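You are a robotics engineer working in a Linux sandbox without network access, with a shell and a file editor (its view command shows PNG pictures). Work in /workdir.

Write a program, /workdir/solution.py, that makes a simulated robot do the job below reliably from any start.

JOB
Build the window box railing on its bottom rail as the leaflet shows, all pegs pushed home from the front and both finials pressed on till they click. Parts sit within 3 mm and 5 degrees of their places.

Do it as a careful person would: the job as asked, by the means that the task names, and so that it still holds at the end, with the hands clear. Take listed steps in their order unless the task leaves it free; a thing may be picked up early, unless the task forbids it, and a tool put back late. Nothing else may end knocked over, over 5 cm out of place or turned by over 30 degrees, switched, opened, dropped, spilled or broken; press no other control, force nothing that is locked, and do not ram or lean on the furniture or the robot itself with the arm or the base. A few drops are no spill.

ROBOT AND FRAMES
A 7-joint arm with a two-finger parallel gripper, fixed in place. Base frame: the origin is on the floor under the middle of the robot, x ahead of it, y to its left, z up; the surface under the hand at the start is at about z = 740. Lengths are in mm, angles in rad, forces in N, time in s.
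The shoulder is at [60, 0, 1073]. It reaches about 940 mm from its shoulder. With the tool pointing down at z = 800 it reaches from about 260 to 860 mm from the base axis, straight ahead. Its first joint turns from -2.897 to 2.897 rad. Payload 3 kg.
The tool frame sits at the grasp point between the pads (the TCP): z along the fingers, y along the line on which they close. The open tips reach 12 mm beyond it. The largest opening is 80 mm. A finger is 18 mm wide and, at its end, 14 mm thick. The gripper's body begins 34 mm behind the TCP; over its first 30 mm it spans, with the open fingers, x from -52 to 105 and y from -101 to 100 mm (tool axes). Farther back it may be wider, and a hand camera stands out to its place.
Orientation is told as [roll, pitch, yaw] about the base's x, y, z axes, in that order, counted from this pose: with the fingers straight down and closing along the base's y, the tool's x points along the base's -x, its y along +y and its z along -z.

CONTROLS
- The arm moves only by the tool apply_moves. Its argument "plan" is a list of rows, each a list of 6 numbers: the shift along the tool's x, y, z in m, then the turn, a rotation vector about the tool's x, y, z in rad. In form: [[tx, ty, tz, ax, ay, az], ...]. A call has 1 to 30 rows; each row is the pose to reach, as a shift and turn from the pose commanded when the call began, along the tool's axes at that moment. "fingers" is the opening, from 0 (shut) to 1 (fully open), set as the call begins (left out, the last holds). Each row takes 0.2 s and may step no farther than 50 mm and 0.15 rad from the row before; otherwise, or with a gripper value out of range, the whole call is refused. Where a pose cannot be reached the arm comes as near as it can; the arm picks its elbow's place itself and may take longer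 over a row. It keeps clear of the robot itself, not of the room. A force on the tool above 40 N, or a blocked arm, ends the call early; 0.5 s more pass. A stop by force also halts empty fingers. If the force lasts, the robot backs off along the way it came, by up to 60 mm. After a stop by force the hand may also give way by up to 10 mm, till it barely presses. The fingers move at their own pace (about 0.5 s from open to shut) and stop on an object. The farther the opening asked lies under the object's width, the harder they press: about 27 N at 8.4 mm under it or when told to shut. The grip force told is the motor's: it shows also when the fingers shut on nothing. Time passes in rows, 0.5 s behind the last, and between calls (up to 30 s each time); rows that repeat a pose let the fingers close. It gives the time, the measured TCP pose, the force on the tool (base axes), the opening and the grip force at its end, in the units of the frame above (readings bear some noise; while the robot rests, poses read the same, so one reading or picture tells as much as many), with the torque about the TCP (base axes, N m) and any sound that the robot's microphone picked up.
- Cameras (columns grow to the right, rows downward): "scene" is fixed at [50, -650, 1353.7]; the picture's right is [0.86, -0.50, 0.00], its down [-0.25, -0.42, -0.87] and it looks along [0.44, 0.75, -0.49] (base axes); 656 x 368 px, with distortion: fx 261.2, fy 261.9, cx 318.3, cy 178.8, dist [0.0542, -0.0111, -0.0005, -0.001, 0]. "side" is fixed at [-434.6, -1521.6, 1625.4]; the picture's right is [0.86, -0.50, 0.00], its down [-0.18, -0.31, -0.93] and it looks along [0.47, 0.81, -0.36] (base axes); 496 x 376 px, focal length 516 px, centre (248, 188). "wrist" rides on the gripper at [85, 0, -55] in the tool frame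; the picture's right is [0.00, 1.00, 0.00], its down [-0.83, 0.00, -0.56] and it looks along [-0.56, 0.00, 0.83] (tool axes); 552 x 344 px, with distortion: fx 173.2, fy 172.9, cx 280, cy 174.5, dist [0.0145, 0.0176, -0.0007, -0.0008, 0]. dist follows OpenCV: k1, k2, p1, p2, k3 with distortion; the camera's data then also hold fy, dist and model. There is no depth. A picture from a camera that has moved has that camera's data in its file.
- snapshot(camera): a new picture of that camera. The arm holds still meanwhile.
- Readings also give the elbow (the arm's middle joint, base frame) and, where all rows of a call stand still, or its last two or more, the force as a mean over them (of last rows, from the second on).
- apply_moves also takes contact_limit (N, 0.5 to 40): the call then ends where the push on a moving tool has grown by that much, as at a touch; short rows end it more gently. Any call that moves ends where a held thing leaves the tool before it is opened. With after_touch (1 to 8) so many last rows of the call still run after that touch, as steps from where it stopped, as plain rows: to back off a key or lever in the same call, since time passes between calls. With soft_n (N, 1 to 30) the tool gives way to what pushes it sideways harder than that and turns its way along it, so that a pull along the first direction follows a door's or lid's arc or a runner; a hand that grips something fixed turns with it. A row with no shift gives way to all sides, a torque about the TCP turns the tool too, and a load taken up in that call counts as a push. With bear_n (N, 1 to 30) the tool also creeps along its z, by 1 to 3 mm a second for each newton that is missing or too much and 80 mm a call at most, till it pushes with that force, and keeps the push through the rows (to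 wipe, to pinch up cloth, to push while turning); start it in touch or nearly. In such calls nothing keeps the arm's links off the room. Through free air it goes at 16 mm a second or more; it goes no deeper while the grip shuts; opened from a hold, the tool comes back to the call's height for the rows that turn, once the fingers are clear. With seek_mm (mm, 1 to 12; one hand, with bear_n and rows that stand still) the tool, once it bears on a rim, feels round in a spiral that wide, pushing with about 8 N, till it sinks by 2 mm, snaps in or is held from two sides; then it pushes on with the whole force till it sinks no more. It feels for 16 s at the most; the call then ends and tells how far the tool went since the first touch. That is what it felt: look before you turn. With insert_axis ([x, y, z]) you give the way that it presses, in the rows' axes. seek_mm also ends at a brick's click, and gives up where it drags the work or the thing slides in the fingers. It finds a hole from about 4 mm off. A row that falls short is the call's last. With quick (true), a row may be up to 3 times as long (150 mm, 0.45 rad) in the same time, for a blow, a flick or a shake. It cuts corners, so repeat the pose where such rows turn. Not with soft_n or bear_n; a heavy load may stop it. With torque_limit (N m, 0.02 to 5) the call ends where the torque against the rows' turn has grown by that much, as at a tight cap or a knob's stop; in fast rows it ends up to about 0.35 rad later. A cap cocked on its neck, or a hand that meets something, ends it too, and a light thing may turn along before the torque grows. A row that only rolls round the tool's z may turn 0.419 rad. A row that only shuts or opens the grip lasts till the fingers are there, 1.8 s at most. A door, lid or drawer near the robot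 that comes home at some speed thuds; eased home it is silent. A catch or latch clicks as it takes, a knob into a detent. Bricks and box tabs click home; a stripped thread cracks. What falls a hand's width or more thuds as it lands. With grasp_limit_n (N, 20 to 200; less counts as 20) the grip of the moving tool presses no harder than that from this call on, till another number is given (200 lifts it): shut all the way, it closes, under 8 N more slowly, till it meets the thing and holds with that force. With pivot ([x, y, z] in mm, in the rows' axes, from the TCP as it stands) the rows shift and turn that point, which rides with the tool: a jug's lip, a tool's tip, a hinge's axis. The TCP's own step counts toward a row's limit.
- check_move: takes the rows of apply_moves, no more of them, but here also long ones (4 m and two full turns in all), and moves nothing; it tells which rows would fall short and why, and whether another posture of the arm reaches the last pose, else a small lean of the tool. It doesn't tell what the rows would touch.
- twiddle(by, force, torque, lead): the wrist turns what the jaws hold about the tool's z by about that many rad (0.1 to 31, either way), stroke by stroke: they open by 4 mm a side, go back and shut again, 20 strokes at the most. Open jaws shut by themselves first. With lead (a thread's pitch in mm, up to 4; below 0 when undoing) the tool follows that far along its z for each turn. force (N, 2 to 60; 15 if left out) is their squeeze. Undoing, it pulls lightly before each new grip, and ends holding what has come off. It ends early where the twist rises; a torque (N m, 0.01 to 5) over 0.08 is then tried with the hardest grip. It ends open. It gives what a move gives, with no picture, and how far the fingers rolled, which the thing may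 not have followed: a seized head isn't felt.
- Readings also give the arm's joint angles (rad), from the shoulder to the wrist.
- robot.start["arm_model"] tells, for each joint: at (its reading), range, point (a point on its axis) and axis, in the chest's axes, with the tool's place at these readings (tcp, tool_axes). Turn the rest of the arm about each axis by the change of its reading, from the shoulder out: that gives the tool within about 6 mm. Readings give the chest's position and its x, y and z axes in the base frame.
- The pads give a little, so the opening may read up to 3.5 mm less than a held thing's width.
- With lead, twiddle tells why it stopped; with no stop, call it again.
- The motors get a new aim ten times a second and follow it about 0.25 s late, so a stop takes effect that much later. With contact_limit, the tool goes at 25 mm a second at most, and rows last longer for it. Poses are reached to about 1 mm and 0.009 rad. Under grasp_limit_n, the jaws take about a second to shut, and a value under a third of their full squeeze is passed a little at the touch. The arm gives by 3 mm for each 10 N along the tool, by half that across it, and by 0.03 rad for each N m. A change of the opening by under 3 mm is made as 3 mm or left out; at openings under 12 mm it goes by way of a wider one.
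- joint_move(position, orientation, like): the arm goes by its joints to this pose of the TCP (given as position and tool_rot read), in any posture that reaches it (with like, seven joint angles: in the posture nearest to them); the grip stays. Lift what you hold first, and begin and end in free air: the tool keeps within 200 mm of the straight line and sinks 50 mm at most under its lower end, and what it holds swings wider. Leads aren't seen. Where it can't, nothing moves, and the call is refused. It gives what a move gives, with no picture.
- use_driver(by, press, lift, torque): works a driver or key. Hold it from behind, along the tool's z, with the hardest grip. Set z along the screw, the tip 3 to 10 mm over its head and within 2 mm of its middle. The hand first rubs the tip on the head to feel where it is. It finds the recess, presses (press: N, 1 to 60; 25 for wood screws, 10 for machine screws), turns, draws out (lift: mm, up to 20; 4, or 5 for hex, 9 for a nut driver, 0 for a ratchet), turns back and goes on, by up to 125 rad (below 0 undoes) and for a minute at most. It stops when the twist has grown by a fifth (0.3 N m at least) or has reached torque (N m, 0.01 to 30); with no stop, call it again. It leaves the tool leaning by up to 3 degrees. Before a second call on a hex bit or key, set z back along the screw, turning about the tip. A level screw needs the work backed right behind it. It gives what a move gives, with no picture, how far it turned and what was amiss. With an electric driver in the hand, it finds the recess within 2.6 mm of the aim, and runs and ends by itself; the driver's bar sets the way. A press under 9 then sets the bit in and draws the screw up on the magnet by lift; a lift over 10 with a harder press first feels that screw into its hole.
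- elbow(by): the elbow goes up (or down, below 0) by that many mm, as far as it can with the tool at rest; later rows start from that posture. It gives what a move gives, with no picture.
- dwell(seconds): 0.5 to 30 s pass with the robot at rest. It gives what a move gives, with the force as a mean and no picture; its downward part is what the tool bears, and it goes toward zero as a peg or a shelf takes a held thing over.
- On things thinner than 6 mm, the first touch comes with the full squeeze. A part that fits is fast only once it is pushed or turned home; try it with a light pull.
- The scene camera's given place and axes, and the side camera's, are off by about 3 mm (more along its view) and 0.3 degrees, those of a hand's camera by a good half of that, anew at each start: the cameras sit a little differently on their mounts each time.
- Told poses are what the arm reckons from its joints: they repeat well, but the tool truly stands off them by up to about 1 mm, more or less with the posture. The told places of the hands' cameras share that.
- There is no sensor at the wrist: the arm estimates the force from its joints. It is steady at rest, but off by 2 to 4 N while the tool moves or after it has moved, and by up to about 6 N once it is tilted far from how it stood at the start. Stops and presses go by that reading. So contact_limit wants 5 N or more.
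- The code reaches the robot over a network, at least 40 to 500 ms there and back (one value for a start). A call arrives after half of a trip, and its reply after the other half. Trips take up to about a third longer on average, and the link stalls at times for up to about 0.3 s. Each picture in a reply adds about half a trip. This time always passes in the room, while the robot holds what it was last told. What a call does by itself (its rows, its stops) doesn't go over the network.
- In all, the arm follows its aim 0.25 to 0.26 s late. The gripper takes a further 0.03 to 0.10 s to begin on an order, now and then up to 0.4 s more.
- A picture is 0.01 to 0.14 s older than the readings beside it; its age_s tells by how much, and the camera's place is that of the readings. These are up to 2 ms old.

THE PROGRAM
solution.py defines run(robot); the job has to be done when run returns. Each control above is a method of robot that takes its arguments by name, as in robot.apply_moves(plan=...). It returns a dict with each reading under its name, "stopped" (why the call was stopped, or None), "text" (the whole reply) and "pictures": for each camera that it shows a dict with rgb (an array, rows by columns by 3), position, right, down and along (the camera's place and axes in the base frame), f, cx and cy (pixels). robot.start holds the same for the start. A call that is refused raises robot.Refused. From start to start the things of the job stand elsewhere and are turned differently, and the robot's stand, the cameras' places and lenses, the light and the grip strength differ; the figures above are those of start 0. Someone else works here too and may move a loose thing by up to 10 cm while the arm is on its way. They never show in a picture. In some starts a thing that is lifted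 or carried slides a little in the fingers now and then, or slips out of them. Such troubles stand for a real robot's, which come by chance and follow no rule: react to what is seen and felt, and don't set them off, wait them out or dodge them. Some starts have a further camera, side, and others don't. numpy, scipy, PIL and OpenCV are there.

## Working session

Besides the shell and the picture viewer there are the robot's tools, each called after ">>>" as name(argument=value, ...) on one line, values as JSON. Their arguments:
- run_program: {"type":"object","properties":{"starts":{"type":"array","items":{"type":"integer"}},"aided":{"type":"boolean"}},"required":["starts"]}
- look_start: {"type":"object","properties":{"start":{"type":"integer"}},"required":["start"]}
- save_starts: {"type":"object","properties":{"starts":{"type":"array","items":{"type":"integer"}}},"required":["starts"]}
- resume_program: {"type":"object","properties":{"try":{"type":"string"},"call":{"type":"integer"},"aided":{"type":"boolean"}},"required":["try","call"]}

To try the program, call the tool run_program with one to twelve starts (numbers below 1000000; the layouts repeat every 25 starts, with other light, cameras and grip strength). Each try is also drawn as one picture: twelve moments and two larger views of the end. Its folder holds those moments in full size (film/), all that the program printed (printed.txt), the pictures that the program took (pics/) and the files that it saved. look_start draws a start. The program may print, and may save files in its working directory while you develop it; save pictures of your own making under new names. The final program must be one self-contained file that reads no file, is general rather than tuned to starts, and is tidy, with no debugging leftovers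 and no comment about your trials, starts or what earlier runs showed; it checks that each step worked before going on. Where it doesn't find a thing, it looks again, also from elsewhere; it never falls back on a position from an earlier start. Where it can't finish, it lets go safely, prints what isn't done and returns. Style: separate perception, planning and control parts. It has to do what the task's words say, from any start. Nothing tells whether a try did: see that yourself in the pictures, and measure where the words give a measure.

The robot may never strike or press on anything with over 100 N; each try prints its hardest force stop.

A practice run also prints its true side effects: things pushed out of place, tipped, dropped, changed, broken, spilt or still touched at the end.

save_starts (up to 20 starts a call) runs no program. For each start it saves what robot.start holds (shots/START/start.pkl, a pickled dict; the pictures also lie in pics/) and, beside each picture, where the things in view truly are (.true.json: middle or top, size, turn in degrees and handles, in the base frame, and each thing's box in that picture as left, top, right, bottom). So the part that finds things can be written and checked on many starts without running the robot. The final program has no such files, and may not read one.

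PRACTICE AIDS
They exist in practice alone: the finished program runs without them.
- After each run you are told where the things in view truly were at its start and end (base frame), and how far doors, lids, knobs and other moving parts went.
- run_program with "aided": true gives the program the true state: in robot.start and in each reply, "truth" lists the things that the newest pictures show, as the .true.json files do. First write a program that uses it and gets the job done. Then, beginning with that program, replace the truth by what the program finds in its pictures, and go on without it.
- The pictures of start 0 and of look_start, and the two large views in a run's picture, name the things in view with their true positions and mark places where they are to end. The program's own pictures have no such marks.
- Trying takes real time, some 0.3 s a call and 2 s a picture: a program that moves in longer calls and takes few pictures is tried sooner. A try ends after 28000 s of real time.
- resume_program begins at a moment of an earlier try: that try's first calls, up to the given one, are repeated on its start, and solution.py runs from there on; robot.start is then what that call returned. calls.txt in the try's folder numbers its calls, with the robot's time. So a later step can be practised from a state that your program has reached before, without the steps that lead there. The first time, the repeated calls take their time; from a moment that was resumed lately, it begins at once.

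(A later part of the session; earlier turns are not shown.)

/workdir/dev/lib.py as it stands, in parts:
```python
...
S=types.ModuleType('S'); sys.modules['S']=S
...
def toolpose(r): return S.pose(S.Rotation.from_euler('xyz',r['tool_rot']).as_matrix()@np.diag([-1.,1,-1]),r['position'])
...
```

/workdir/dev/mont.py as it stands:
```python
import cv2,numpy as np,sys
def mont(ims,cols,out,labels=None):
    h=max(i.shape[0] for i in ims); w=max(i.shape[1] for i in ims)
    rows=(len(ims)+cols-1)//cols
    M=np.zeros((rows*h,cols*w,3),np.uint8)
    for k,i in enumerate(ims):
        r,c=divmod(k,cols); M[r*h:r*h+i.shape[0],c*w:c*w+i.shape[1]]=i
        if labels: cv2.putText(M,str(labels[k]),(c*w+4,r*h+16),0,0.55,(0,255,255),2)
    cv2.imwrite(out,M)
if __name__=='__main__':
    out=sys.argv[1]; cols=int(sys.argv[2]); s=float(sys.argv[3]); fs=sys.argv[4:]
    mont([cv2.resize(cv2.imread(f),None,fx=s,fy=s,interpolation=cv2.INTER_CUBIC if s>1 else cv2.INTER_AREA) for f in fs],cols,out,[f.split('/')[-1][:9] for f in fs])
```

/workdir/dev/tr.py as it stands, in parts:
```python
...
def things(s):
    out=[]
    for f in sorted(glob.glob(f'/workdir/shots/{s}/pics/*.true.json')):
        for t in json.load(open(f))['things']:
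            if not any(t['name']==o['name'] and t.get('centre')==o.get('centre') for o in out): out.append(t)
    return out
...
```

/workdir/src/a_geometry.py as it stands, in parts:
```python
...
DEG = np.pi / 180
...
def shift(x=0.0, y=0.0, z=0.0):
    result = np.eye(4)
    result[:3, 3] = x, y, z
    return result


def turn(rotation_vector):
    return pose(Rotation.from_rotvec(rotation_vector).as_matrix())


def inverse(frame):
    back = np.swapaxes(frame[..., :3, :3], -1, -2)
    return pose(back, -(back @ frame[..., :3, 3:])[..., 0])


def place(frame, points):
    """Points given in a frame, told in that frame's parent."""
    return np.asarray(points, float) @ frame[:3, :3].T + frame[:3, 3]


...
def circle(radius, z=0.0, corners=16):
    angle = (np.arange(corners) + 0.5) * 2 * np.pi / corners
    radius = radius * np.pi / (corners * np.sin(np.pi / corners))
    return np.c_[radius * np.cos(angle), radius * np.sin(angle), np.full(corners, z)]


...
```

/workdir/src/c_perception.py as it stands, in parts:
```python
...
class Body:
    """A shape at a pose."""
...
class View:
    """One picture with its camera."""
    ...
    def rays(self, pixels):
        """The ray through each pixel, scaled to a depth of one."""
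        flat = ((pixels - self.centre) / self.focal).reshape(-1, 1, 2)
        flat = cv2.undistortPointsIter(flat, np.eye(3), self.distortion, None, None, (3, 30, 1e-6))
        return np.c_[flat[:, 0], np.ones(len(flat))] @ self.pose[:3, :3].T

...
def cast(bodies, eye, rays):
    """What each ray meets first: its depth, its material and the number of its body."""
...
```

```bash
cd /workdir; cat src/a_geometry.py src/b_models.py
```

```text
"""Build the window box railing on its bottom rail, in the order of the leaflet.

The file has five parts: geometry (poses and solids), models (the kit, the bench and the
hand), perception, planning and control. Lengths are in mm, angles in rad, and a pose is a
4 x 4 matrix.
"""
import itertools
from dataclasses import dataclass, field

import cv2
import numpy as np
from scipy import ndimage
from scipy.spatial.transform import Rotation

# ======================================================================================
# GEOMETRY
# ======================================================================================

X, Y, Z = np.eye(3)
DEG = np.pi / 180


def unit(v):
    v = np.asarray(v, float)
    return v / np.maximum(np.linalg.norm(v, axis=-1, keepdims=True), 1e-12)


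def cross(a, b):
    return np.stack([a[..., 1] * b[..., 2] - a[..., 2] * b[..., 1],
                     a[..., 2] * b[..., 0] - a[..., 0] * b[..., 2],
                     a[..., 0] * b[..., 1] - a[..., 1] * b[..., 0]], -1)


def pose(rotation=np.eye(3), position=(0, 0, 0)):
    """A pose, or a stack of poses, from rotation matrices and positions."""
    rotation, position = np.asarray(rotation, float), np.asarray(position, float)
    result = np.zeros(np.broadcast_shapes(rotation.shape[:-2], position.shape[:-1]) + (4, 4))
    result[..., :3, :3], result[..., :3, 3], result[..., 3, 3] = rotation, position, 1
    return result


def shift(x=0.0, y=0.0, z=0.0):
    result = np.eye(4)
    result[:3, 3] = x, y, z
    return result


def turn(rotation_vector):
    return pose(Rotation.from_rotvec(rotation_vector).as_matrix())


def inverse(frame):
    back = np.swapaxes(frame[..., :3, :3], -1, -2)
    return pose(back, -(back @ frame[..., :3, 3:])[..., 0])


def place(frame, points):
    """Points given in a frame, told in that frame's parent."""
    return np.asarray(points, float) @ frame[:3, :3].T + frame[:3, 3]


def from_twist(twist):
    """The pose that six numbers stand for: a shift and a rotation vector."""
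    twist = np.asarray(twist, float)
    return pose(Rotation.from_rotvec(twist[..., 3:]).as_matrix(), twist[..., :3])


def to_twist(frame):
    return np.concatenate([frame[..., :3, 3],
                           Rotation.from_matrix(frame[..., :3, :3]).as_rotvec()], -1)


def apart(a, b):
    """Distance and angle between two poses."""
    twist = to_twist(inverse(a) @ b)
    return np.linalg.norm(twist[..., :3], axis=-1), np.linalg.norm(twist[..., 3:], axis=-1)


def between(a, b, share):
    """The poses that lie the given shares of the straight way from a to b."""
    return a @ from_twist(np.multiply.outer(share, to_twist(inverse(a) @ b)))


def moved(frame, offset):
    """The pose shifted along its parent's axes."""
    return shift(*offset) @ frame


def rectangle(half_x, half_y, z=0.0):
    return np.array([[half_x, -half_y, z], [half_x, half_y, z],
                     [-half_x, half_y, z], [-half_x, -half_y, z]], float)


def circle(radius, z=0.0, corners=16):
    angle = (np.arange(corners) + 0.5) * 2 * np.pi / corners
    radius = radius * np.pi / (corners * np.sin(np.pi / corners))
    return np.c_[radius * np.cos(angle), radius * np.sin(angle), np.full(corners, z)]


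OUTLINE, CREASE, RIM = range(3)


def sample_edges(edges):
    """Points along (start, end, ...) edges, with their directions and further data."""
    rows = []
    for start, end, *data in edges:
        length = np.linalg.norm(end - start)
        count = int(np.clip(length / 3.1, 1, 6 + length / 9.1))
        rows += [(start + (end - start) * (i + 1) / (count + 1), unit(end - start), *data)
                 for i in range(count)]
    return [np.array(column) for column in zip(*rows)]


class Loft:
    """A convex solid that joins a stack of rings."""

    def __init__(self, rings, material, at=np.eye(4)):
        rings = np.array([place(at, ring) for ring in rings])
        levels, corners = rings.shape[:2]
        following = np.roll(rings, -1, 1)
        sides = unit(cross(following[:-1] - rings[:-1], rings[1:] - rings[:-1]))
        axis = at[:3, 2]
        self.material = material
        self.vertices = rings.reshape(-1, 3)
        self.normals = np.vstack([sides.reshape(-1, 3), -axis, axis])
        anchors = np.vstack([rings[:-1].reshape(-1, 3), rings[0, 0], rings[-1, 0]])
        self.offsets = (self.normals * anchors).sum(1)
        edges = []
        for level, k in itertools.product(range(levels), range(corners)):
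            below = sides[level - 1, k] if level else -axis
            above = sides[level, k] if level < levels - 1 else axis
            edges.append((rings[level, k], following[level, k], below, above))
            if level < levels - 1:
                edges.append((rings[level, k], rings[level + 1, k], sides[level, k - 1], above))
        self.points, self.tangents, self.left, self.right = sample_edges(edges)
        self.sharp = (self.left * self.right).sum(1) < 0.5

    def distance(self, points):
        return (points @ self.normals.T - self.offsets).max(1)

    def hit(self, eye, rays):
        """How far along each ray the solid is met; infinite where it is missed."""
        slope = self.normals @ rays.T
        slope[slope == 0] = 1e-12
        reach = (self.offsets - self.normals @ eye)[:, None] / slope
        enter = np.where(slope < 0, reach, 0).max(0)
        leave = np.where(slope > 0, reach, np.inf).min(0)
        return np.where(enter < leave, enter, np.inf)

    def edges(self, eye):
        """Edge samples: points, tangents, outward directions, kinds, and which face the eye."""
        sight = unit(eye - self.points)
        left, right = (sight * self.left).sum(1), (sight * self.right).sum(1)
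        outline = (left > 0) != (right > 0)
        crease = self.sharp & (np.minimum(left, right) > 0.2)
        return (self.points, self.tangents, unit(self.left + self.right),
                np.where(outline, OUTLINE, CREASE), outline | crease)


class Ball:
    """A sphere, with the same methods as a Loft."""

    def __init__(self, radius, centre, material):
        self.radius, self.centre, self.material = radius, np.array(centre, float), material
        self.vertices = self.centre + radius * np.vstack([np.eye(3), -np.eye(3)])

    def distance(self, points):
        return np.linalg.norm(points - self.centre, axis=1) - self.radius

    def hit(self, eye, rays):
        offset = self.centre - eye
        along, square = rays @ offset, (rays * rays).sum(1)
        root = along ** 2 - square * (offset @ offset - self.radius ** 2)
        return np.where((root > 0) & (along > 0), (along - np.sqrt(abs(root))) / square, np.inf)

    def edges(self, eye):
        sight = unit(eye - self.centre)
        sine = min(self.radius / np.linalg.norm(eye - self.centre), 1.0)
        side = unit(cross(sight, np.eye(3)[np.argmin(abs(sight))]))
        ring = unit(circle(1.0, corners=32)) @ np.array([side, cross(sight, side), sight])
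        outward = sine * sight + np.sqrt(1 - sine ** 2) * ring
        return (self.centre + self.radius * outward, cross(sight, ring), outward,
                np.full(len(ring), OUTLINE), np.ones(len(ring), bool))


class Opening:
    """The rim of a hole in a flat face, which looks along the z of its pose."""

    def __init__(self, ring, material, at):
        ring = place(at, ring)
        self.material, self.normal = material, at[:3, 2]
        self.points, self.tangents = sample_edges(zip(ring, np.roll(ring, -1, 0)))

    def edges(self, eye):
        facing = unit(eye - self.points) @ self.normal > 0.3
        return (self.points, self.tangents, cross(self.normal, self.tangents),
                np.full(len(facing), RIM), facing)


def brick(low, high, material):
    """A solid box between two corners."""
    half, middle = (np.array(high) - low) / 2, (np.array(high) + low) / 2
    return Loft([rectangle(*half[:2], -half[2]), rectangle(*half)], material, shift(*middle))


class Shape:
    """What a thing looks like: convex solids, and the openings in their faces."""

    def __init__(self, solids, openings=()):
        self.solids, self.openings = list(solids), list(openings)
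        self.vertices = np.vstack([solid.vertices for solid in self.solids])
        self.bounds = brick(self.vertices.min(0), self.vertices.max(0), None)

    def hit(self, eye, rays):
        """How far along each ray the shape is met, and on which material."""
        depth, material = np.full(len(rays), np.inf), np.zeros(len(rays), int)
        near = np.flatnonzero(np.isfinite(self.bounds.hit(eye, rays)))
        for solid in self.solids if len(near) else ():
            reach = solid.hit(eye, rays[near])
            nearer = reach < depth[near]
            depth[near[nearer]], material[near[nearer]] = reach[nearer], solid.material
        return depth, material

    def edges(self, eye):
        """Edge samples that face the eye: points, tangents, outward ways, kinds, materials."""
        rows = []
        for item in self.solids + self.openings:
            *data, shown = item.edges(eye)
            if item in self.solids:
                for other in self.solids:
                    if other is not item:
                        shown = shown & (other.distance(data[0]) > 0.3)
            rows.append([column[shown] for column in data] + [np.full(shown.sum(), item.material)])
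        return [np.concatenate(column) for column in zip(*rows)]


# ======================================================================================
# MODELS
# The bench frame has its origin on the bench top under the middle of the bottom rail,
# x to the back, y to the left and z up. A part's frame has these axes once it is built in.
# ======================================================================================

OTHER, GREEN, BROWN, TAN, RED, CREAM, BLACK, PAPER, HAND = range(9)

RAIL_HALF_WIDTH, RAIL_HALF_LENGTH, RAIL_BOTTOM, RAIL_TOP = 22.0, 230.0, 18.0, 62.0
POST_YS = (-200.0, 200.0)
SLOT_YS = tuple(51.0 * k for k in range(-3, 4))
POST_SHOULDERS, POST_HOLES = (-67.5, 55.5), (-84.5, 70.5)
POST_HEIGHT = RAIL_TOP - POST_SHOULDERS[0]
TOP_RAIL_HEIGHT = POST_HEIGHT + POST_HOLES[1]
BOARD_HEIGHT = RAIL_TOP - 22.0 + 78.0
PEG_SHOULDER = -12.5
BLOCK_TOP, BLOCK_HOLES = 40.0, ((45.0, -302.0), (45.0, -378.0))
RACK_TOP, RACK_SLOTS = 26.0, tuple(itertools.product((-150.0, -90.0, -30.0, 30.0), (300.0, 370.0)))
CRADLE_YS = tuple(-281.0 - 36.0 * k for k in range(4))
BENCH_LOW, BENCH_HIGH = np.array([-290.0, -435.0]), np.array([303.0, 560.0])

FACE_FRONT, FACE_BACK = turn(-90 * DEG * Y), turn(90 * DEG * Y)
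HALF_TURN = turn(np.pi * Z)
TOOL_DOWN = turn(np.pi * Y)
WIDEST, FINGER_TIP = 80.0, 12.2


def both_faces(ring, material, at, half_thickness):
    """The two openings of a hole that runs through a part from front to back."""
    return [Opening(ring, material, at @ side @ FACE_FRONT @ shift(z=half_thickness))
            for side in (np.eye(4), HALF_TURN)]


def bottom_rail_shape():
    solids = [brick((-RAIL_HALF_WIDTH, -RAIL_HALF_LENGTH, RAIL_BOTTOM),
                    (RAIL_HALF_WIDTH, RAIL_HALF_LENGTH, RAIL_TOP), BROWN)]
    solids += [brick((-55, y - 16, 0), (55, y + 16, 30), TAN) for y in (-130, 130)]
    openings = [Opening(rectangle(5.35, 23.5), BROWN, shift(0, y, RAIL_TOP)) for y in SLOT_YS]
    for y in POST_YS:
        openings.append(Opening(rectangle(8.45, 11.5), BROWN, shift(0, y, RAIL_TOP)))
        openings += both_faces(circle(4.4), BROWN, shift(0, y, POST_HEIGHT + POST_HOLES[0]), RAIL_HALF_WIDTH)
    return Shape(solids, openings)


def post_shape():
    low, high = POST_SHOULDERS
    return Shape(
        [brick((-17, -17, low), (17, 17, high), BROWN),
         Loft([rectangle(5, 8, -100.5), rectangle(8, 11, -96.5), rectangle(8, 11, low)], BROWN),
         Loft([rectangle(8, 11, high), rectangle(8, 11, 82), rectangle(5.3, 8.3, 86)], BROWN),
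         Loft([circle(4.9, 86), circle(4.9, 97.5), circle(3.2, 100.3)], TAN)],
        [opening for z in POST_HOLES for opening in both_faces(circle(4.5), BROWN, shift(z=z), 8)])


def peg_shape():
    return Shape([Loft([circle(7.9, -30), circle(7.9, PEG_SHOULDER)], TAN, FACE_BACK),
                  Loft([circle(3.8, PEG_SHOULDER), circle(3.8, 26.5), circle(1.3, 30.5)], TAN, FACE_BACK)])


def board_shape(material, half_cutout):
    """A board with chamfered ends; half_cutout is one side of its motif, from foot to top."""
    motif = [(z, y, 0) for y, z in half_cutout]
    motif += [(z, -y, 0) for y, z in half_cutout[-2:0:-1]]
    return Shape([Loft([rectangle(2.5, 20.5, -78), rectangle(5, 23, -74),
                        rectangle(5, 23, 74), rectangle(2.5, 20.5, 78)], material)],
                 both_faces(np.array(motif[::-1], float), material, np.eye(4), 5))


def top_rail_shape():
    openings = []
    for y in POST_YS:
        openings.append(Opening(rectangle(8.5, 11.5), BROWN, shift(0, y, 15)))
        openings += both_faces(circle(4.4), BROWN, shift(y=y), RAIL_HALF_WIDTH)
    openings.append(Opening(rectangle(10, 181), BROWN, shift(z=-15) @ TOOL_DOWN))
    return Shape([brick((-RAIL_HALF_WIDTH, -RAIL_HALF_LENGTH, -15),
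                        (RAIL_HALF_WIDTH, RAIL_HALF_LENGTH, 15), BROWN)], openings)


def finial_shape():
    return Shape([Ball(17, (0, 0, 7), RED), Loft([circle(14, -24), circle(14, -7)], RED)])


HEART = ((0, 2), (11, 17), (11, 22), (6, 26), (0, 21))
FIR = ((0, -12), (11, -6), (0, 28))

LANDMARKS = [
    bottom_rail_shape(),
    Shape([brick((19, -405, 0), (71, -275, BLOCK_TOP), TAN)],
          [Opening(rectangle(9, 12), TAN, shift(*hole, BLOCK_TOP)) for hole in BLOCK_HOLES]),
    Shape([brick((-190, y - 10, 0), (-120, y + 10, 12), TAN) for y in (-150, 150)]),
    Shape([brick((-170, 265, 0), (50, 405, RACK_TOP), TAN)]),
]
PEG_TRAY = Shape([brick((-97, -405, 0), (-30, -265, 3), BLACK)]
                 + [brick((-69, y - 7, 3), (-39, y + 7, 18), BLACK) for y in CRADLE_YS])
LEAFLET = Shape([Loft([rectangle(2, 212), rectangle(2, 212, 317)], PAPER, shift(72) @ turn(33 * DEG * Y)),
                 brick((76, -208, 0), (268, 208, 2), PAPER)])
BENCH_TOP = Shape([brick((*BENCH_LOW, -20), (BENCH_HIGH[0], 1500, 0), GREEN)])
NEIGHBOUR = Shape([brick((-30, 488, 0), (BENCH_HIGH[0], 1500, 160), OTHER),
                   brick((60, 520, 160), (BENCH_HIGH[0], 1500, 340), OTHER)])
FIXTURES = LANDMARKS + [PEG_TRAY, LEAFLET, BENCH_TOP, NEIGHBOUR]

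HAND_BODY = Shape([brick((-23, -104, -130), (23, 104, -36), HAND)])
FINGER = Shape([Loft([rectangle(9.4, 8.6, -9) + 7.8 * Y, rectangle(9, 7.4, 12) + 6.8 * Y], HAND),
                Loft([rectangle(10.8, 8, -26) + 18.5 * Y, rectangle(9.4, 5, -8) + 12 * Y], HAND),
                Loft([rectangle(10.8, 13, -45) + 13.5 * Y, rectangle(10.8, 8, -24) + 18.5 * Y], HAND)])

SHAPES = dict(post=post_shape(), peg=peg_shape(), heart=board_shape(RED, HEART), fir=board_shape(CREAM, FIR),
              rail=top_rail_shape(), finial=finial_shape())
```

```bash
cd /workdir; cat src/c_perception.py src/d_planning.py dev/lib.py dev/fitboard.py dev/tr.py dev/ex2.py
```

```text
# ======================================================================================
# PERCEPTION
# ======================================================================================

@dataclass(eq=False)
class Body:
    """A shape at a pose."""
    shape: Shape
    pose: np.ndarray


class View:
    """One picture with its camera."""

    def __init__(self, picture, hand=()):
        self.rgb = np.asarray(picture["rgb"], np.float32)
        self.size = np.array(self.rgb.shape[1::-1])
        self.focal = np.array([picture["f"], picture.get("fy", picture["f"])])
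        self.centre = np.array([picture["cx"], picture["cy"]]) - 0.5
        self.distortion = np.array(picture.get("dist", np.zeros(5)), float)
        axes = np.array([picture["right"], picture["down"], picture["along"]]).T
        self.told = pose(Rotation.from_matrix(axes).as_matrix(), picture["position"])
        self.pose = self.told
        self.hand = list(hand)

    @property
    def eye(self):
        return self.pose[:3, 3]

    def project(self, points):
        """Pixels and depths of points."""
        local = (points - self.eye) @ self.pose[:3, :3]
        depth = local[..., 2]
        x, y = (np.clip(local[..., k] / np.maximum(depth, 1e-3), -4, 4) for k in (0, 1))
        k1, k2, p1, p2, k3 = self.distortion
        r2 = np.minimum(x * x + y * y, 4.5)
        gain = 1 + r2 * (k1 + r2 * (k2 + r2 * k3)) + 2 * (p1 * y + p2 * x)
        return np.stack([x * gain + p2 * r2, y * gain + p1 * r2], -1) * self.focal + self.centre, depth

    def rays(self, pixels):
        """The ray through each pixel, scaled to a depth of one."""
        flat = ((pixels - self.centre) / self.focal).reshape(-1, 1, 2)
        flat = cv2.undistortPointsIter(flat, np.eye(3), self.distortion, None, None, (3, 30, 1e-6))
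        return np.c_[flat[:, 0], np.ones(len(flat))] @ self.pose[:3, :3].T

    def holds(self, pixels, border=0):
        return ((pixels >= border) & (pixels <= self.size - 1 - border)).all(-1)


def cast(bodies, eye, rays):
    """What each ray meets first: its depth, its material and the number of its body."""
    depth = np.full(len(rays), np.inf)
    material, number = np.full(len(rays), OTHER), np.full(len(rays), -1)
    for k, body in enumerate(bodies):
        axes = body.pose[:3, :3]
        reach, stuff = body.shape.hit((eye - body.pose[:3, 3]) @ axes, rays @ axes)
        nearer = reach < depth
        depth[nearer], material[nearer], number[nearer] = reach[nearer], stuff[nearer], k
    return depth, material, number


def visible_edges(view, body, bodies):
    """The edge samples of a body that the view shows, with what lies on either side."""
    points, tangents, outward, kind, material = body.shape.edges(place(inverse(body.pose), view.eye))
    points = place(body.pose, points)
    tangents, outward = tangents @ body.pose[:3, :3].T, outward @ body.pose[:3, :3].T
    pixels, depth = view.project(points)
    across = unit(cross(points - view.eye, tangents))
    across *= np.sign((across * outward).sum(1))[:, None]
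    along = view.project(points + 0.1 * tangents)[0] - pixels
    normals = unit(along[:, ::-1] * [1, -1])
    normals *= np.sign((normals * (view.project(points + 0.1 * across)[0] - pixels)).sum(1))[:, None]
    keep = np.flatnonzero((depth > 20) & view.holds(pixels, 6)
                          & (np.linalg.norm(along, axis=1) * depth > 0.03 * view.focal[0]))
    rays = (points[keep] - view.eye) / depth[keep, None]
    step = across[keep] * 2.2 / view.focal[0]
    scene = [body] + [other for other in bodies if other is not body] + view.hand
    reach, stuff, number = (a.reshape(3, -1) for a in cast(scene, view.eye, np.vstack([rays - step, rays, rays + step])))
    hidden = (reach[1] < depth[keep] - 2.5) | ((number > 0) & (reach < depth[keep] - 8)).any(0) | (stuff == HAND).any(0)
    hidden |= (kind[keep] != RIM) & (reach[2] < depth[keep] - 8)
    keep, beyond = keep[~hidden], stuff[2][~hidden]
    return dict(index=keep, points=points[keep], pixels=pixels[keep], normals=normals[keep], kind=kind[keep],
                material=material[keep], beyond=beyond, depth=depth[keep])


def find_edges(view, edges, reach):
    """For each edge sample, how many pixels outward the picture shows it, and how surely."""
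    steps = np.arange(-reach - 3, reach + 3.1, 0.5)
    normals = edges["normals"][:, None]
    line = edges["pixels"][:, None] + steps[:, None] * normals
    sideways = normals[..., ::-1] * [1, -1]
    colour = sum(cv2.remap(view.rgb, (line + k * sideways).astype(np.float32), None, cv2.INTER_CUBIC,
                           borderMode=cv2.BORDER_REPLICATE) for k in (-0.8, 0, 0.8)) / 3
    slope = ndimage.gaussian_filter1d(colour, 1.2, axis=1, order=1) * 2
    strength = np.linalg.norm(slope, axis=2)
    strength[edges["kind"] == RIM] *= slope[edges["kind"] == RIM].sum(2) < 0
    peak = (strength >= np.roll(strength, 1, 1)) & (strength > np.roll(strength, -1, 1)) & (abs(steps) <= reach)
    best = (peak * strength * np.exp(-(steps / reach) ** 2)).argmax(1)
    rows = np.arange(len(best))
    before, top, after = (strength[rows, best + k] for k in (-1, 0, 1))
    offset = steps[best] + 0.25 * (after - before) / np.maximum(2 * top - before - after, 1e-6)
    return offset, peak[rows, best] * np.clip((top - 2.5) / 10, 0, 1)


# ======================================================================================
# PLANNING
# ======================================================================================

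class Kinematics:
    """The arm's forward and inverse kinematics, for whole stacks of postures at once."""

    def __init__(self, start):
        model = start["arm_model"]
        chest = pose(np.array(start["chest axes"]).T, start["chest position"])
        self.zero = np.array(model["at"])
        self.low, self.high = np.array(model["range"]).T
        self.points = place(chest, model["point"])
        self.axes = unit(np.array(model["axis"]) @ chest[:3, :3].T)
        tool_axes = Rotation.from_matrix(np.array(model["tool_axes"]).T).as_matrix()
        self.tool = chest @ pose(tool_axes, model["tcp"])
        self.skews = np.array([cross(np.eye(3), axis) for axis in self.axes])

    def chain(self, joints):
        """The tool's poses, and a point on each joint's axis with that axis."""
        angles = (np.atleast_2d(joints) - self.zero)[..., None, None]
        turns = np.eye(3) + np.sin(angles) * self.skews + (1 - np.cos(angles)) * (self.skews @ self.skews)
        frames = pose(turns, self.points - (turns @ self.points[..., None])[..., 0])
        for k in range(1, 7):
            frames[:, k] = frames[:, k - 1] @ frames[:, k]
        points = (frames[..., :3, :3] @ self.points[..., None])[..., 0] + frames[..., :3, 3]
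        axes = (frames[..., :3, :3] @ self.axes[..., None])[..., 0]
        return frames[:, 6] @ self.tool, points, axes

    def forward(self, joints):
        tools = self.chain(joints)[0]
        return tools if np.ndim(joints) > 1 else tools[0]

    def room(self, joints):
        """How far the joint nearest to the end of its range is from it."""
        return np.minimum(joints - self.low, self.high - joints).min(-1)

    def solve(self, targets, seeds, rounds=30, ease=0.0):
        """Postures near the seeds that reach the targets, and which of them do."""
        joints = np.array(np.broadcast_to(seeds, (len(targets), 7)), float)
        for count in range(rounds + 1):
            tools, points, axes = self.chain(joints)
            spin = Rotation.from_matrix(targets[:, :3, :3] @ tools[:, :3, :3].transpose(0, 2, 1))
            error = np.c_[(targets[:, :3, 3] - tools[:, :3, 3]) / 400, spin.as_rotvec()]
            if count == rounds:
                return joints, np.linalg.norm(error, axis=1) < 2e-3
            columns = np.concatenate([cross(axes, tools[:, None, :3, 3] - points) / 400, axes], 2)
            push = np.maximum(0.5 - (joints - self.low), 0) - np.maximum(0.5 - (self.high - joints), 0)
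            push *= ease * (count < rounds - 5)
            error -= (columns * push[..., None]).sum(1)
            free = np.clip(np.minimum(joints - self.low, self.high - joints) / 0.3, 0.02, 1)[..., None]
            gram = columns.transpose(0, 2, 1) @ (free * columns) + 5e-4 * np.eye(6)
            step = push + ((free * columns) @ np.linalg.solve(gram, error[..., None]))[..., 0]
            step /= np.maximum(1, abs(step).max(1, keepdims=True) / 0.45)
            joints = np.clip(joints + step, self.low, self.high)


import glob,pickle,sys,types,numpy as np,cv2
sys.path.insert(0,'/workdir/dev')
from mont import mont
S=types.ModuleType('S'); sys.modules['S']=S
for f in sorted(glob.glob('/workdir/src/*.py')): exec(compile(open(f).read(),f,'exec'),S.__dict__)
np.set_printoptions(precision=2,suppress=True,linewidth=170)
def toolpose(r): return S.pose(S.Rotation.from_euler('xyz',r['tool_rot']).as_matrix()@np.diag([-1.,1,-1]),r['position'])
def overlay(view,bodies,s=3,only=None,crop=None):
    im=cv2.resize(view.rgb[:,:,::-1].astype(np.uint8),None,fx=s,fy=s,interpolation=cv2.INTER_CUBIC)
    for b in (only or bodies):
        e=S.visible_edges(view,b,bodies)
        for p,k in zip(e['pixels'],e['kind']): cv2.circle(im,tuple(np.int32(np.round((p+.5)*s-.5))),1,[(255,255,0),(255,0,255),(0,255,255)][k],-1)
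    if crop is not None:
        c=np.int32((view.project(np.array(crop[0],float))[0]+.5)*s); w,h=crop[1:]
        im=cv2.getRectSubPix(im,(w,h),(float(np.clip(c[0],0,im.shape[1]-1)),float(np.clip(c[1],0,im.shape[0]-1))))
    return im[::-1,::-1].copy() if view.hand else im
from lib import *
from S import *
def hand(r): 
    T=toolpose(r); w=r['gripper_width']; return [Body(HAND_BODY,T),Body(FINGER,T@shift(y=w/2)),Body(FINGER,T@HALF_TURN@shift(y=w/2))]
mount=from_twist([.29,.37,-.89,-.33e-3,4.52e-3,-.61e-3])
def V(run,i):
    r=pickle.load(open(f'/workdir/runs/{run}_start6/log.pkl','rb'))[i]; v=View(r['pictures']['wrist'],hand(r['last'])); v.pose=v.told@mount; return v,toolpose(r['last'])
J=shift(565,185,740); F=[Body(s,J) for s in FIXTURES]
ims=[]
v,T=V('005',13); ims.append(overlay(v,F+[Body(SHAPES['heart'],shift(565,236,886))],3,crop=(place(T,(0,0,15)),600,640)))
v,T=V('006',8); ims.append(overlay(v,F+[Body(SHAPES['heart'],shift(330,385,926))],3,crop=(place(T,(0,0,20)),600,640)))
v,T=V('006',0); ims.append(overlay(v,F+[Body(SHAPES['peg'],shift(502.3,-96-36*k,760)) for k in range(4)]+[Body(SHAPES['finial'],shift(420,-92,764))],2.5,crop=(place(T,(0,10,10)),700,640)))
mont(ims,3,'/workdir/v/a.png')
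ims=[]
for run,i in (('003',0),('005',4),('003',18)):
    v,T=V(run,i); g=np.stack(np.meshgrid(np.arange(552.),np.arange(344.)),-1).reshape(-1,2)
    m=cast(F+v.hand,v.eye,v.rays(g))[1].reshape(344,552).astype(np.uint8); im=v.rgb[:,:,::-1].astype(np.uint8).copy(); im[cv2.Canny(m*25,10,20)>0]=(255,255,0); ims.append(im[::-1,::-1])
mont(ims,3,'/workdir/v/b.png')
import json,glob,pickle
def things(s):
    out=[]
    for f in sorted(glob.glob(f'/workdir/shots/{s}/pics/*.true.json')):
        for t in json.load(open(f))['things']:
            if not any(t['name']==o['name'] and t.get('centre')==o.get('centre') for o in out): out.append(t)
    return out
if __name__=='__main__':
  for s in range(25):
    d=pickle.load(open(f'/workdir/shots/{s}/start.pkl','rb'))
    print('==',s,d['position'],d['tool_rot'],d['chest position'],list(d['pictures']))
    T=things(s)
    for n in sorted(set(t['name'] for t in T)):
        L=[t for t in T if t['name']==n]
        print('  ',n,L[0]['size'],' '.join(f"{tuple(int(c) for c in t['centre'])}y{int(t['yaw'])}"+(f"t{t['tilt']}" if t['tilt'] else '') for t in L).replace(', ',','))
import pickle,time
LOG=open('log.txt','w')
def say(*a): print(*a,file=LOG,flush=True)
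np.set_printoptions(precision=2,suppress=True,linewidth=200)
DOWN=pose(np.diag([-1.,1,-1]))
def tp(r): return pose(Rotation.from_euler('xyz',r['tool_rot']).as_matrix(),r['position'])@DOWN
class A:
    def __init__(s,robot): s.r=robot; s.last=robot.start; s.T=tp(s.last); s.log=[]; s.k=Kinematics(robot.start)
    def rep(s,tag):
        l=s.last; e=to_twist(inverse(s.T)@tp(l))
        say(tag,l['time'],l['position'],'err',e[:3],(e[3:]*1e3).round(),'F',l['force'],'w',l['gripper_width'],l['gripper_force'],np.array(l['joint angles']),(l['stopped'] or '')[:60],{k:v for k,v in l.items() if 'stopped' not in k and 'mean' not in k and k not in('stopped','text','time','position','tool_rot','force','ft_torque','gripper_width','gripper_force','joint angles','elbow','chest position','chest axes','pictures','truth') and 'allow' not in k} or '')
    def go(s,T,tag='go',step=45,hold=1,**k):
        d,a=apart(s.T,T); n=int(min(29-hold,max(1,np.ceil(d/step),np.ceil(a/.14)))); t=to_twist(inverse(s.T)@T)*[1e-3,1e-3,1e-3,1,1,1]
        s.last=s.r.apply_moves(plan=[list(t*min(1,(i+1)/n)) for i in range(n+hold)],**k); s.T=T; s.rep(tag)
        if s.last['stopped'] or 'bear_n' in k:
            s.T=tp(s.last); s.last=s.r.apply_moves(plan=[[0]*6]); s.rep('  still')
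    def jm(s,T,seed=None,tag='jm'):
        q,ok=s.k.solve(T[None],s.last['joint angles'] if seed is None else seed,60,0.5)
        try:
            s.last=s.r.joint_move(position=list(T[:3,3]),orientation=list(Rotation.from_matrix((T@DOWN)[:3,:3]).as_euler('xyz')),like=list(q[0])); s.T=T; s.rep(tag)
            pass
        except s.r.Refused as e: say('REFUSED',e)
    def snap(s,c='wrist'):
        r=dict(s.r.snapshot(camera=c)); r['last']={k:v for k,v in s.last.items() if k!='pictures'}; s.log.append(r); say('SNAP',len(s.log)-1,c); pickle.dump(s.log,open('log.pkl','wb'))
    def truth(s,name): say('  truth',[(t['centre'],t['yaw'],t['tilt'],t['foot_top_z']) for t in s.last['truth'] if name in t['name']])
def TP(x,y,z,yaw=0,pitch=0): return shift(x,y,z)@turn(yaw*DEG*Z)@turn(pitch*DEG*Y)@DOWN
```

```bash
cd /workdir; cat > dev/lay.py <<'E'
from lib import *
from S import *
from tr import things
import pickle
for s in range(25):
    d=pickle.load(open(f'/workdir/shots/{s}/start.pkl','rb'))
    T=things(s)
    if s==0: print(sorted(set(t['name'] for t in T))); print([t for t in T if 'post' in t['name']][0])
    r=[t for t in T if 'bottom' in t['name']]
    r=r[0] if r else None
    if r is None: print(s,'no rail',set(t['name'] for t in T)); continue
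    print(s,r['centre'],r['yaw'],list(d['pictures']),np.round(d['chest position']),np.round(d['position']),np.round(d['pictures']['scene']['position']))
E
cd dev; python lay.py; ls ../start0/pics ../shots/0/pics
```

```text
['finial', 'fir board', 'heart board', 'peg', 'railing post', 'top rail']
{'name': 'railing post', 'centre': [762.0, -237.0, 757.0], 'size': [34.0, 34.0, 201.0], 'yaw': 93.0, 'tilt': 90, 'foot_top_z': [740.0, 774.0], 'box': [404, 215, 467, 241]}
0 no rail {'heart board', 'peg', 'finial', 'fir board', 'top rail', 'railing post'}
1 no rail {'heart board', 'peg', 'finial', 'fir board', 'top rail', 'railing post'}
2 no rail {'heart board', 'peg', 'finial', 'fir board', 'top rail', 'railing post'}
3 no rail {'heart board', 'peg', 'finial', 'fir board', 'top rail', 'railing post'}
4 no rail {'heart board', 'peg', 'finial', 'fir board', 'top rail', 'railing post'}
5 no rail {'heart board', 'peg', 'finial', 'fir board', 'top rail', 'railing post'}
6 no rail {'heart board', 'peg', 'finial', 'fir board', 'top rail', 'railing post'}
7 no rail {'heart board', 'peg', 'finial', 'fir board', 'top rail', 'railing post'}
8 no rail {'heart board', 'peg', 'finial', 'fir board', 'top rail', 'railing post'}
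9 no rail {'heart board', 'peg', 'finial', 'fir board', 'top rail', 'railing post'}
10 no rail {'heart board', 'peg', 'finial', 'fir board', 'top rail', 'railing post'}
11 no rail {'heart board', 'peg', 'finial', 'fir board', 'top rail', 'railing post'}
12 no rail {'heart board', 'peg', 'finial', 'fir board', 'top rail', 'railing post'}
13 no rail {'heart board', 'peg', 'finial', 'fir board', 'top rail', 'railing post'}
14 no rail {'heart board', 'peg', 'finial', 'fir board', 'top rail', 'railing post'}
15 no rail {'heart board', 'peg', 'finial', 'fir board', 'top rail', 'railing post'}
16 no rail {'heart board', 'peg', 'finial', 'fir board', 'top rail', 'railing post'}
17 no rail {'heart board', 'peg', 'finial', 'fir board', 'top rail', 'railing post'}
18 no rail {'heart board', 'peg', 'finial', 'fir board', 'top rail', 'railing post'}
19 no rail {'heart board', 'peg', 'finial', 'fir board', 'top rail', 'railing post'}
20 no rail {'heart board', 'peg', 'finial', 'fir board', 'top rail', 'railing post'}
21 no rail {'heart board', 'peg', 'finial', 'fir board', 'top rail', 'railing post'}
22 no rail {'heart board', 'peg', 'finial', 'fir board', 'top rail', 'railing post'}
23 no rail {'heart board', 'peg', 'finial', 'fir board', 'top rail', 'railing post'}
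24 no rail {'heart board', 'peg', 'finial', 'fir board', 'top rail', 'railing post'}
../shots/0/pics:
000_scene.json
000_scene.png
000_scene.true.json
000_side.json
000_side.png
000_side.true.json
000_wrist.json
000_wrist.png
000_wrist.true.json

../start0/pics:
000_scene.json
000_scene.png
000_side.json
000_side.png
000_wrist.json
000_wrist.png
```

View /workdir/start0/pics/000_scene.png

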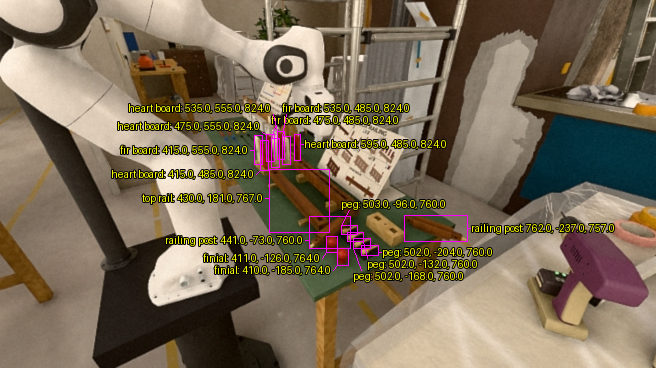

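```bash
cd /workdir; cat > dev/lay.py <<'E'
from lib import *
from S import *
from tr import things
import pickle
HE=np.array([(-150,300),(-90,370),(-30,370),(30,300)],float); FI=np.array([(-150,370),(-90,300),(-30,300)],float)
def bench_of(T):
    """bench pose from true board places"""
    best=None
    H=np.array([t['centre'][:2] for t in T if t['name']=='heart board']).reshape(-1,2); F=np.array([t['centre'][:2] for t in T if t['name']=='fir board']).reshape(-1,2)
    for yaw in (0,45,-45,90,-90,180):
        R=turn(yaw*DEG*Z)[:2,:2]
        for h in HE:
            o=H[0]-R@h
            dh=(H[:,None]-(HE@R.T+o)); df=(F[:,None]-(FI@R.T+o))
            d=np.vstack([dh[np.arange(len(H)),np.linalg.norm(dh,axis=2).argmin(1)],df[np.arange(len(F)),np.linalg.norm(df,axis=2).argmin(1)]])
            c=np.abs(d).sum()
            if best is None or c<best[0]: best=(c,o+d.mean(0),yaw)
    return shift(*best[1],740)@turn(best[2]*DEG*Z),best[2]
def layout(s):
    T=things(s); B,yaw=bench_of(T); return T,B,yaw
if __name__=='__main__':
  for s in range(25):
    d=pickle.load(open(f'/workdir/shots/{s}/start.pkl','rb'))
    T,B,yaw=layout(s); I=inverse(B)
    f=lambda n,tl=True:' '.join(f"({','.join(str(int(round(c))) for c in place(I,t['centre']))})y{int(t['yaw']-yaw)%180}"+(f"t{t['tilt']}" if t['tilt'] else '') for t in T if t['name']==n)
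    pegs=[place(I,t['centre']) for t in T if t['name']=='peg']; out=[p for p in pegs if abs(p[0]+62.7)>4 or abs(p[2]-20)>2]
    print(s,B[:2,3].round(),yaw,'rob',place(I,[60,0,0])[:2].round(),'P',f('railing post'),'F',f('finial').replace('y','/'),'R',f('top rail'),'pegs',len(pegs),[p.round().astype(int).tolist() for p in out])
E
cd dev; python lay.py
```

```text
0 [565. 185.] 0 rob [-505. -185.] P (197,-422,17)y93t90 (-124,-258,20)y107t90 F (-154,-311,24)/100 (-155,-370,24)/90 R (-135,-4,27)y90 pegs 4 []
1 [304. 566.] 45 rob [-572. -228.] P (-114,-95,52)y0t64 (176,-318,17)y8t90 F (-225,-233,24)/61 (-191,-357,24)/58 R (-155,0,27)y90 pegs 4 []
2 [304. 566.] 45 rob [-573. -228.] P (-86,-172,17)y8t90 (-87,-290,34)y162t106 F (-230,-264,24)/74 (-148,-358,24)/82 R (-155,0,27)y90 pegs 4 [[51, -201, 7], [-56, -317, 20]]
3 [339. 530.] 45 rob [-573. -177.] P (-65,-119,100)y87 (212,-247,17)y29t90 F (-61,-182,24)/76 (-155,-285,24)/71 R (-155,0,27)y90 pegs 4 []
4 [565. 185.] 0 rob [-505. -185.] P (134,-363,17)y133t90 (49,-254,17)y95t90 F (-238,-204,24)/116 (-203,-393,24)/111 R (-143,26,27)y88 pegs 4 []
5 [304. 566.] 45 rob [-572. -228.] P (-95,-76,17)y16t90 (189,-356,17)y161t90 F (-157,-303,24)/66 (-239,-381,24)/109 R (-164,-22,27)y93 pegs 4 []
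6 [565. 185.] 0 rob [-505. -185.] P (-74,-44,17)y172t90 (-233,-360,17)y42t90 F (-228,-245,24)/125 (-145,-277,24)/85 R (-155,0,27)y90 pegs 4 []
7 [339. 530.] 45 rob [-572. -178.] P (102,-352,17)y179t90 (-6,-249,20)y66t88 F (-154,-300,24)/90 (-155,-370,24)/90 R (-154,0,27)y90 pegs 4 []
8 [565. 235.] 0 rob [-505. -235.] P (-89,-150,17)y98t90 (118,-283,17)y26t90 F (-47,-209,24)/101 (-240,-370,24)/54 R (-156,0,27)y90 pegs 4 [[-83, -426, 7]]
9 [375. 566.] 45 rob [-623. -178.] P (-80,-130,17)y174t90 (-234,-327,17)y169t90 F (-147,-303,16)/54t85 (-144,-363,24)/96 R (-155,0,27)y90 pegs 4 [[-110, -286, 9]]
10 [515. 185.] 0 rob [-455. -185.] P (-45,-188,100)y165 (49,-40,100)y50 F (-176,-262,24)/106 (-239,-380,24)/124 R (-168,10,27)y81 pegs 4 []
11 [339. 530.] 45 rob [-573. -177.] P (-84,-140,17)y7t90 (-92,-258,29)y89t92 F (-208,-298,24)/95 (-209,-392,24)/96 R (-155,0,27)y90 pegs 3 []
12 [565. 185.] 0 rob [-505. -185.] P (-221,-208,17)y21t90 (-112,-301,33)y99t95 F (-89,-198,24)/106 (-130,-342,24)/82 R (-155,0,27)y90 pegs 4 [[-82, -231, 7]]
13 [445. 495.] 45 rob [-622.  -78.] P (-81,-231,100)y24 (-236,-273,17)y53t90 F (-155,-300,24)/90 (-209,-393,24)/90 R (-154,0,27)y90 pegs 4 [[-103, -283, 9]]
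14 [515. 235.] 0 rob [-455. -235.] P (-249,-290,17)y164t90 (-117,-282,41)y89t90 F (-186,-286,16)/21t84 (-161,-371,24)/112 R (-155,0,27)y90 pegs 4 [[-87, -278, 17]]
15 [615. 285.] 0 rob [-555. -285.] P (184,-297,17)y9t90 (-218,-283,17)y163t90 F (-54,-212,24)/95 (-136,-368,24)/98 R (-158,9,27)y90 pegs 4 []
16 [410. 601.] 45 rob [-672. -178.] P (107,-358,17)y174t90 (117,-219,100)y8 F (-131,-275,24)/107 (-167,-383,24)/103 R (-143,-4,27)y103 pegs 4 []
17 [ 495. -233.] -45 rob [-473. -142.] P (143,-289,17)y51t90 (42,-89,101)y35t8 F (-163,-295,24)/81 (-222,-328,24)/73 R (-155,0,27)y90 pegs 4 []
18 [375. 566.] 45 rob [-623. -178.] P (36,8,100)y95t6 (-96,-395,31)y0t104 F (-223,-206,24)/59 (-174,-374,24)/87 R (-155,0,27)y90 pegs 4 [[-109, -343, 9]]
19 [304. 495.] 45 rob [-522. -177.] P (-264,-203,17)y21t90 (141,-292,17)y147t90 F (-44,-203,24)/73 (-209,-397,24)/80 R (-155,0,27)y90 pegs 4 []
20 [375. 495.] 45 rob [-572. -127.] P (-43,-60,100)y10 (120,-345,17)y1t90 F (-164,-308,24)/112 (-172,-373,24)/92 R (-140,11,27)y82 pegs 4 []
21 [339. 530.] 45 rob [-573. -177.] P (110,-360,17)y158t90 (-232,-268,17)y169t90 F (-95,-192,24)/71 (-145,-353,24)/104 R (-155,0,27)y90 pegs 4 []
22 [565. 235.] 0 rob [-505. -235.] P (-65,-61,17)y162t90 (109,-276,17)y19t90 F (-220,-288,24)/53 (-244,-352,24)/90 R (-155,0,27)y90 pegs 4 []
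23 [304. 495.] 45 rob [-522. -177.] P (106,-304,17)y20t90 (-218,-356,17)y33t90 F (-56,-194,24)/79 (-134,-312,24)/76 R (-155,0,27)y90 pegs 4 []
24 [339. 601.] 45 rob [-622. -228.] P (98,-258,17)y87t90 (-251,-219,17)y169t90 F (-146,-313,24)/112 (-148,-377,24)/61 R (-154,0,27)y90 pegs 4 []
```

```bash
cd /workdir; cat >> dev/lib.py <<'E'
def hand(r):
    T=toolpose(r); w=r['gripper_width']; return [S.Body(S.HAND_BODY,T),S.Body(S.FINGER,T@S.shift(y=w/2)),S.Body(S.FINGER,T@S.HALF_TURN@S.shift(y=w/2))]
E
cat > dev/col.py <<'E'
from lib import *
from S import *
from lay import layout
import time
data={}
for s in range(12):
    L=pickle.load(open(f'/workdir/runs/004_start{s}/log.pkl','rb')); T,B,yaw=layout(s)
    F=[Body(sh,B) for sh in FIXTURES]; bad=[]
    for t in T:
        k={'heart board':'heart','fir board':'fir','top rail':'rail','finial':'finial','peg':'peg'}.get(t['name'])
        if k in('heart','fir'): F.append(Body(SHAPES[k],shift(*t['centre'])@turn(yaw*DEG*Z)))
        elif k=='rail': F.append(Body(SHAPES[k],shift(*t['centre'])@turn((t['yaw']-90)*DEG*Z)))
        elif k=='finial' and not t['tilt']: F.append(Body(SHAPES[k],shift(*t['centre'])))
        elif k=='peg' and abs(t['centre'][2]-760)<2: F.append(Body(SHAPES[k],shift(*t['centre'])@turn(yaw*DEG*Z)))
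        else: bad.append(t)
    for i in range(1,9):
        r=L[i]; n=list(r['pictures'])[0]; v=View(r['pictures'][n],hand(r['last']) if n=='wrist' else [])
        w,h=v.size; g=np.stack(np.meshgrid(np.arange(w*1.),np.arange(h*1.)),-1).reshape(-1,2)
        d,m,nb=cast(F+v.hand,v.eye,v.rays(g)); m=m.reshape(h,w).astype(np.uint8); nb=nb.reshape(h,w)
        ok=(cv2.erode(m,np.ones((5,5)))==cv2.dilate(m,np.ones((5,5))))
        for t in r['truth']:
            if 'post' in t['name'] and 'box' in t: l,tp,rr,b=t['box']; ok[max(tp-3,0):b+3,max(l-3,0):rr+3]=False
        m2=m.copy(); 
        for k,b in enumerate(F):
            if b.shape is SHAPES['finial']: m2[nb==k]=9
            if b.shape is SHAPES['peg']: m2[nb==k]=10
        data[s,i]={k:v.rgb[ok&(m2==k)][::3] for k in range(11)}
    print(s,' '.join(f"{k}:{np.median(np.vstack([data[s,i][k] for i in range(1,8)]),0).astype(int).tolist()}".replace(' ','') for k in (1,2,3,4,5,6,7,9,10)),'scene',np.median(data[s,8][1],0),np.median(data[s,8][2],0))
pickle.dump(data,open('/workdir/dev/col.pkl','wb'))
E
cd dev; time python col.py 2>&1 | grep -v Warn
```

```text
0 1:[68,78,50] 2:[100,53,13] 3:[132,96,45] 4:[119,24,3] 5:[169,145,111] 6:[21,15,7] 7:[198,177,155] 9:[137,32,14] 10:[146,106,56] scene [65. 74. 46.] [94. 50. 13.]
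1 1:[59,82,73] 2:[89,53,24] 3:[128,107,71] 4:[113,21,8] 5:[165,164,150] 6:[8,12,20] 7:[196,201,206] 9:[112,17,11] 10:[160,135,94] scene [57. 75. 68.] [85. 54. 40.]
2 1:[79,89,66] 2:[114,64,20] 3:[141,105,54] 4:[147,31,7] 5:[218,196,160] 6:[41,25,17] 7:[223,206,188] 9:[151,32,15] 10:[194,149,92] scene [72. 83. 61.] [110.  64.  31.]
3 1:[73,92,72] 2:[104,60,24] 3:[138,108,59] 4:[121,26,6] 5:[183,171,140] 6:[14,16,17] 7:[170,159,145] 9:[138,32,16] 10:[198,159,102] scene [72. 90. 70.] [101.   66.   44.5]
4 1:[61,81,69] 2:[97,55,23] 3:[128,103,63] 4:[126,24,10] 5:[184,178,159] 6:[9,11,18] 7:[201,200,200] 9:[105,17,8] 10:[162,130,85] scene [51. 67. 54.] [84. 49. 23.]
5 1:[51,62,46] 2:[86,47,18] 3:[113,86,47] 4:[103,18,3] 5:[148,135,113] 6:[5,5,6] 7:[185,176,168] 9:[102,16,6] 10:[148,113,67] scene [60. 78. 59.] [99. 64. 40.]
6 1:[60,75,56] 2:[91,50,15] 3:[123,94,50] 4:[114,20,4] 5:[159,144,117] 6:[14,14,14] 7:[195,184,169] 9:[114,18,7] 10:[151,117,71] scene [62. 85. 67.] [100.  65.  38.]
7 1:[66,89,73] 2:[102,63,27] 3:[131,109,67] 4:[113,24,7] 5:[169,167,145] 6:[13,18,22] 7:[207,211,206] 9:[131,26,14] 10:[184,156,106] scene [57. 77. 63.] [95. 65. 47.]
8 1:[59,75,57] 2:[92,53,19] 3:[120,95,51] 4:[108,21,4] 5:[162,154,128] 6:[8,8,10] 7:[183,181,170] 9:[119,21,9] 10:[154,121,73] scene [62. 82. 64.] [92. 52. 18.]
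9 1:[67,84,67] 2:[105,62,27] 3:[133,106,63] 4:[114,23,6] 5:[161,152,128] 6:[21,22,24] 7:[228,222,215] 9:[153,37,25] 10:[193,159,113] scene [79. 97. 77.] [112.  71.  42.]
10 1:[68,81,57] 2:[105,58,17] 3:[127,92,43] 4:[101,21,3] 5:[139,119,91] 6:[29,23,16] 7:[200,180,163] 9:[144,28,11] 10:[205,159,103] scene [76. 97. 71.] [99. 56. 10.]
11 1:[60,72,53] 2:[91,50,16] 3:[118,89,45] 4:[99,19,3] 5:[147,133,108] 6:[18,13,9] 7:[184,174,163] 9:[124,23,10] 10:[164,127,81] scene [52. 64. 45.] [93. 60. 37.]
real	0m32.767s
user	0m52.775s
sys	0m9.501s
```

```bash
cd /workdir/dev; cat > col2.py <<'E'
from lib import *
data=pickle.load(open('col.pkl','rb'))
# feature: white balance so that green -> fixed; chroma = colour / sum
cols={1:(0,160,0),2:(0,80,160),3:(0,200,255),4:(0,0,255),5:(255,255,0),6:(0,0,0),7:(255,0,255),9:(120,0,255),10:(120,120,120)}
ims=[]
for mode in (0,1):
  im=np.full((500,600,3),255,np.uint8)
  for k in cols:
    P=[]
    for (s,i),d in data.items():
        if len(d[1])<50 or not len(d[k]): continue
        g=np.median(d[1],0); c=d[k][np.random.randint(len(d[k]),size=40)]/g*[62,78,60]
        P.append(c)
    c=np.vstack(P); l=np.log(c+20); a=l[:,0]-l[:,1]; b=l[:,1]-l[:,2]; v=l.mean(1)
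    xy=np.c_[(a+.4)*300,480-(b+.2)*380] if mode==0 else np.c_[(a+.4)*300,480-(v-3)*170]
    for p in xy: cv2.circle(im,(int(p[0]),int(p[1])),1,cols[k],-1)
    if mode==0: print(k,np.percentile(a,[5,50,95]),np.percentile(b,[5,50,95]),np.percentile(v,[5,50,95]))
  ims.append(im)
mont(ims,2,'/workdir/v/a.png')
L=pickle.load(open('/workdir/runs/004_start2/log.pkl','rb'))
mont([L[i]['pictures']['wrist']['rgb'][::-1,::-1,::-1] for i in (1,3,5,6)],2,'/workdir/v/b.png')
E
python col2.py
```

```text
1 [-0.35 -0.2   0.36] [0.1  0.21 0.59] [3.71 4.45 4.78]
2 [0.3  0.44 0.57] [0.21 0.56 0.92] [3.43 4.26 4.64]
3 [0.11 0.21 0.33] [0.24 0.43 0.88] [3.88 4.75 5.3 ]
4 [0.72 1.06 1.31] [0.16 0.48 0.71] [3.68 3.96 4.43]
5 [0.   0.08 0.18] [0.06 0.18 0.29] [4.53 5.05 5.37]
6 [-0.12  0.05  0.41] [-0.22  0.    0.57] [3.04 3.5  4.38]
7 [-0.2   0.04  0.45] [-0.09  0.07  0.43] [4.   5.26 5.68]
9 [0.66 1.1  1.37] [0.04 0.26 0.52] [3.47 4.06 4.75]
10 [0.11 0.21 0.31] [0.17 0.36 0.58] [4.32 5.   5.45]
```

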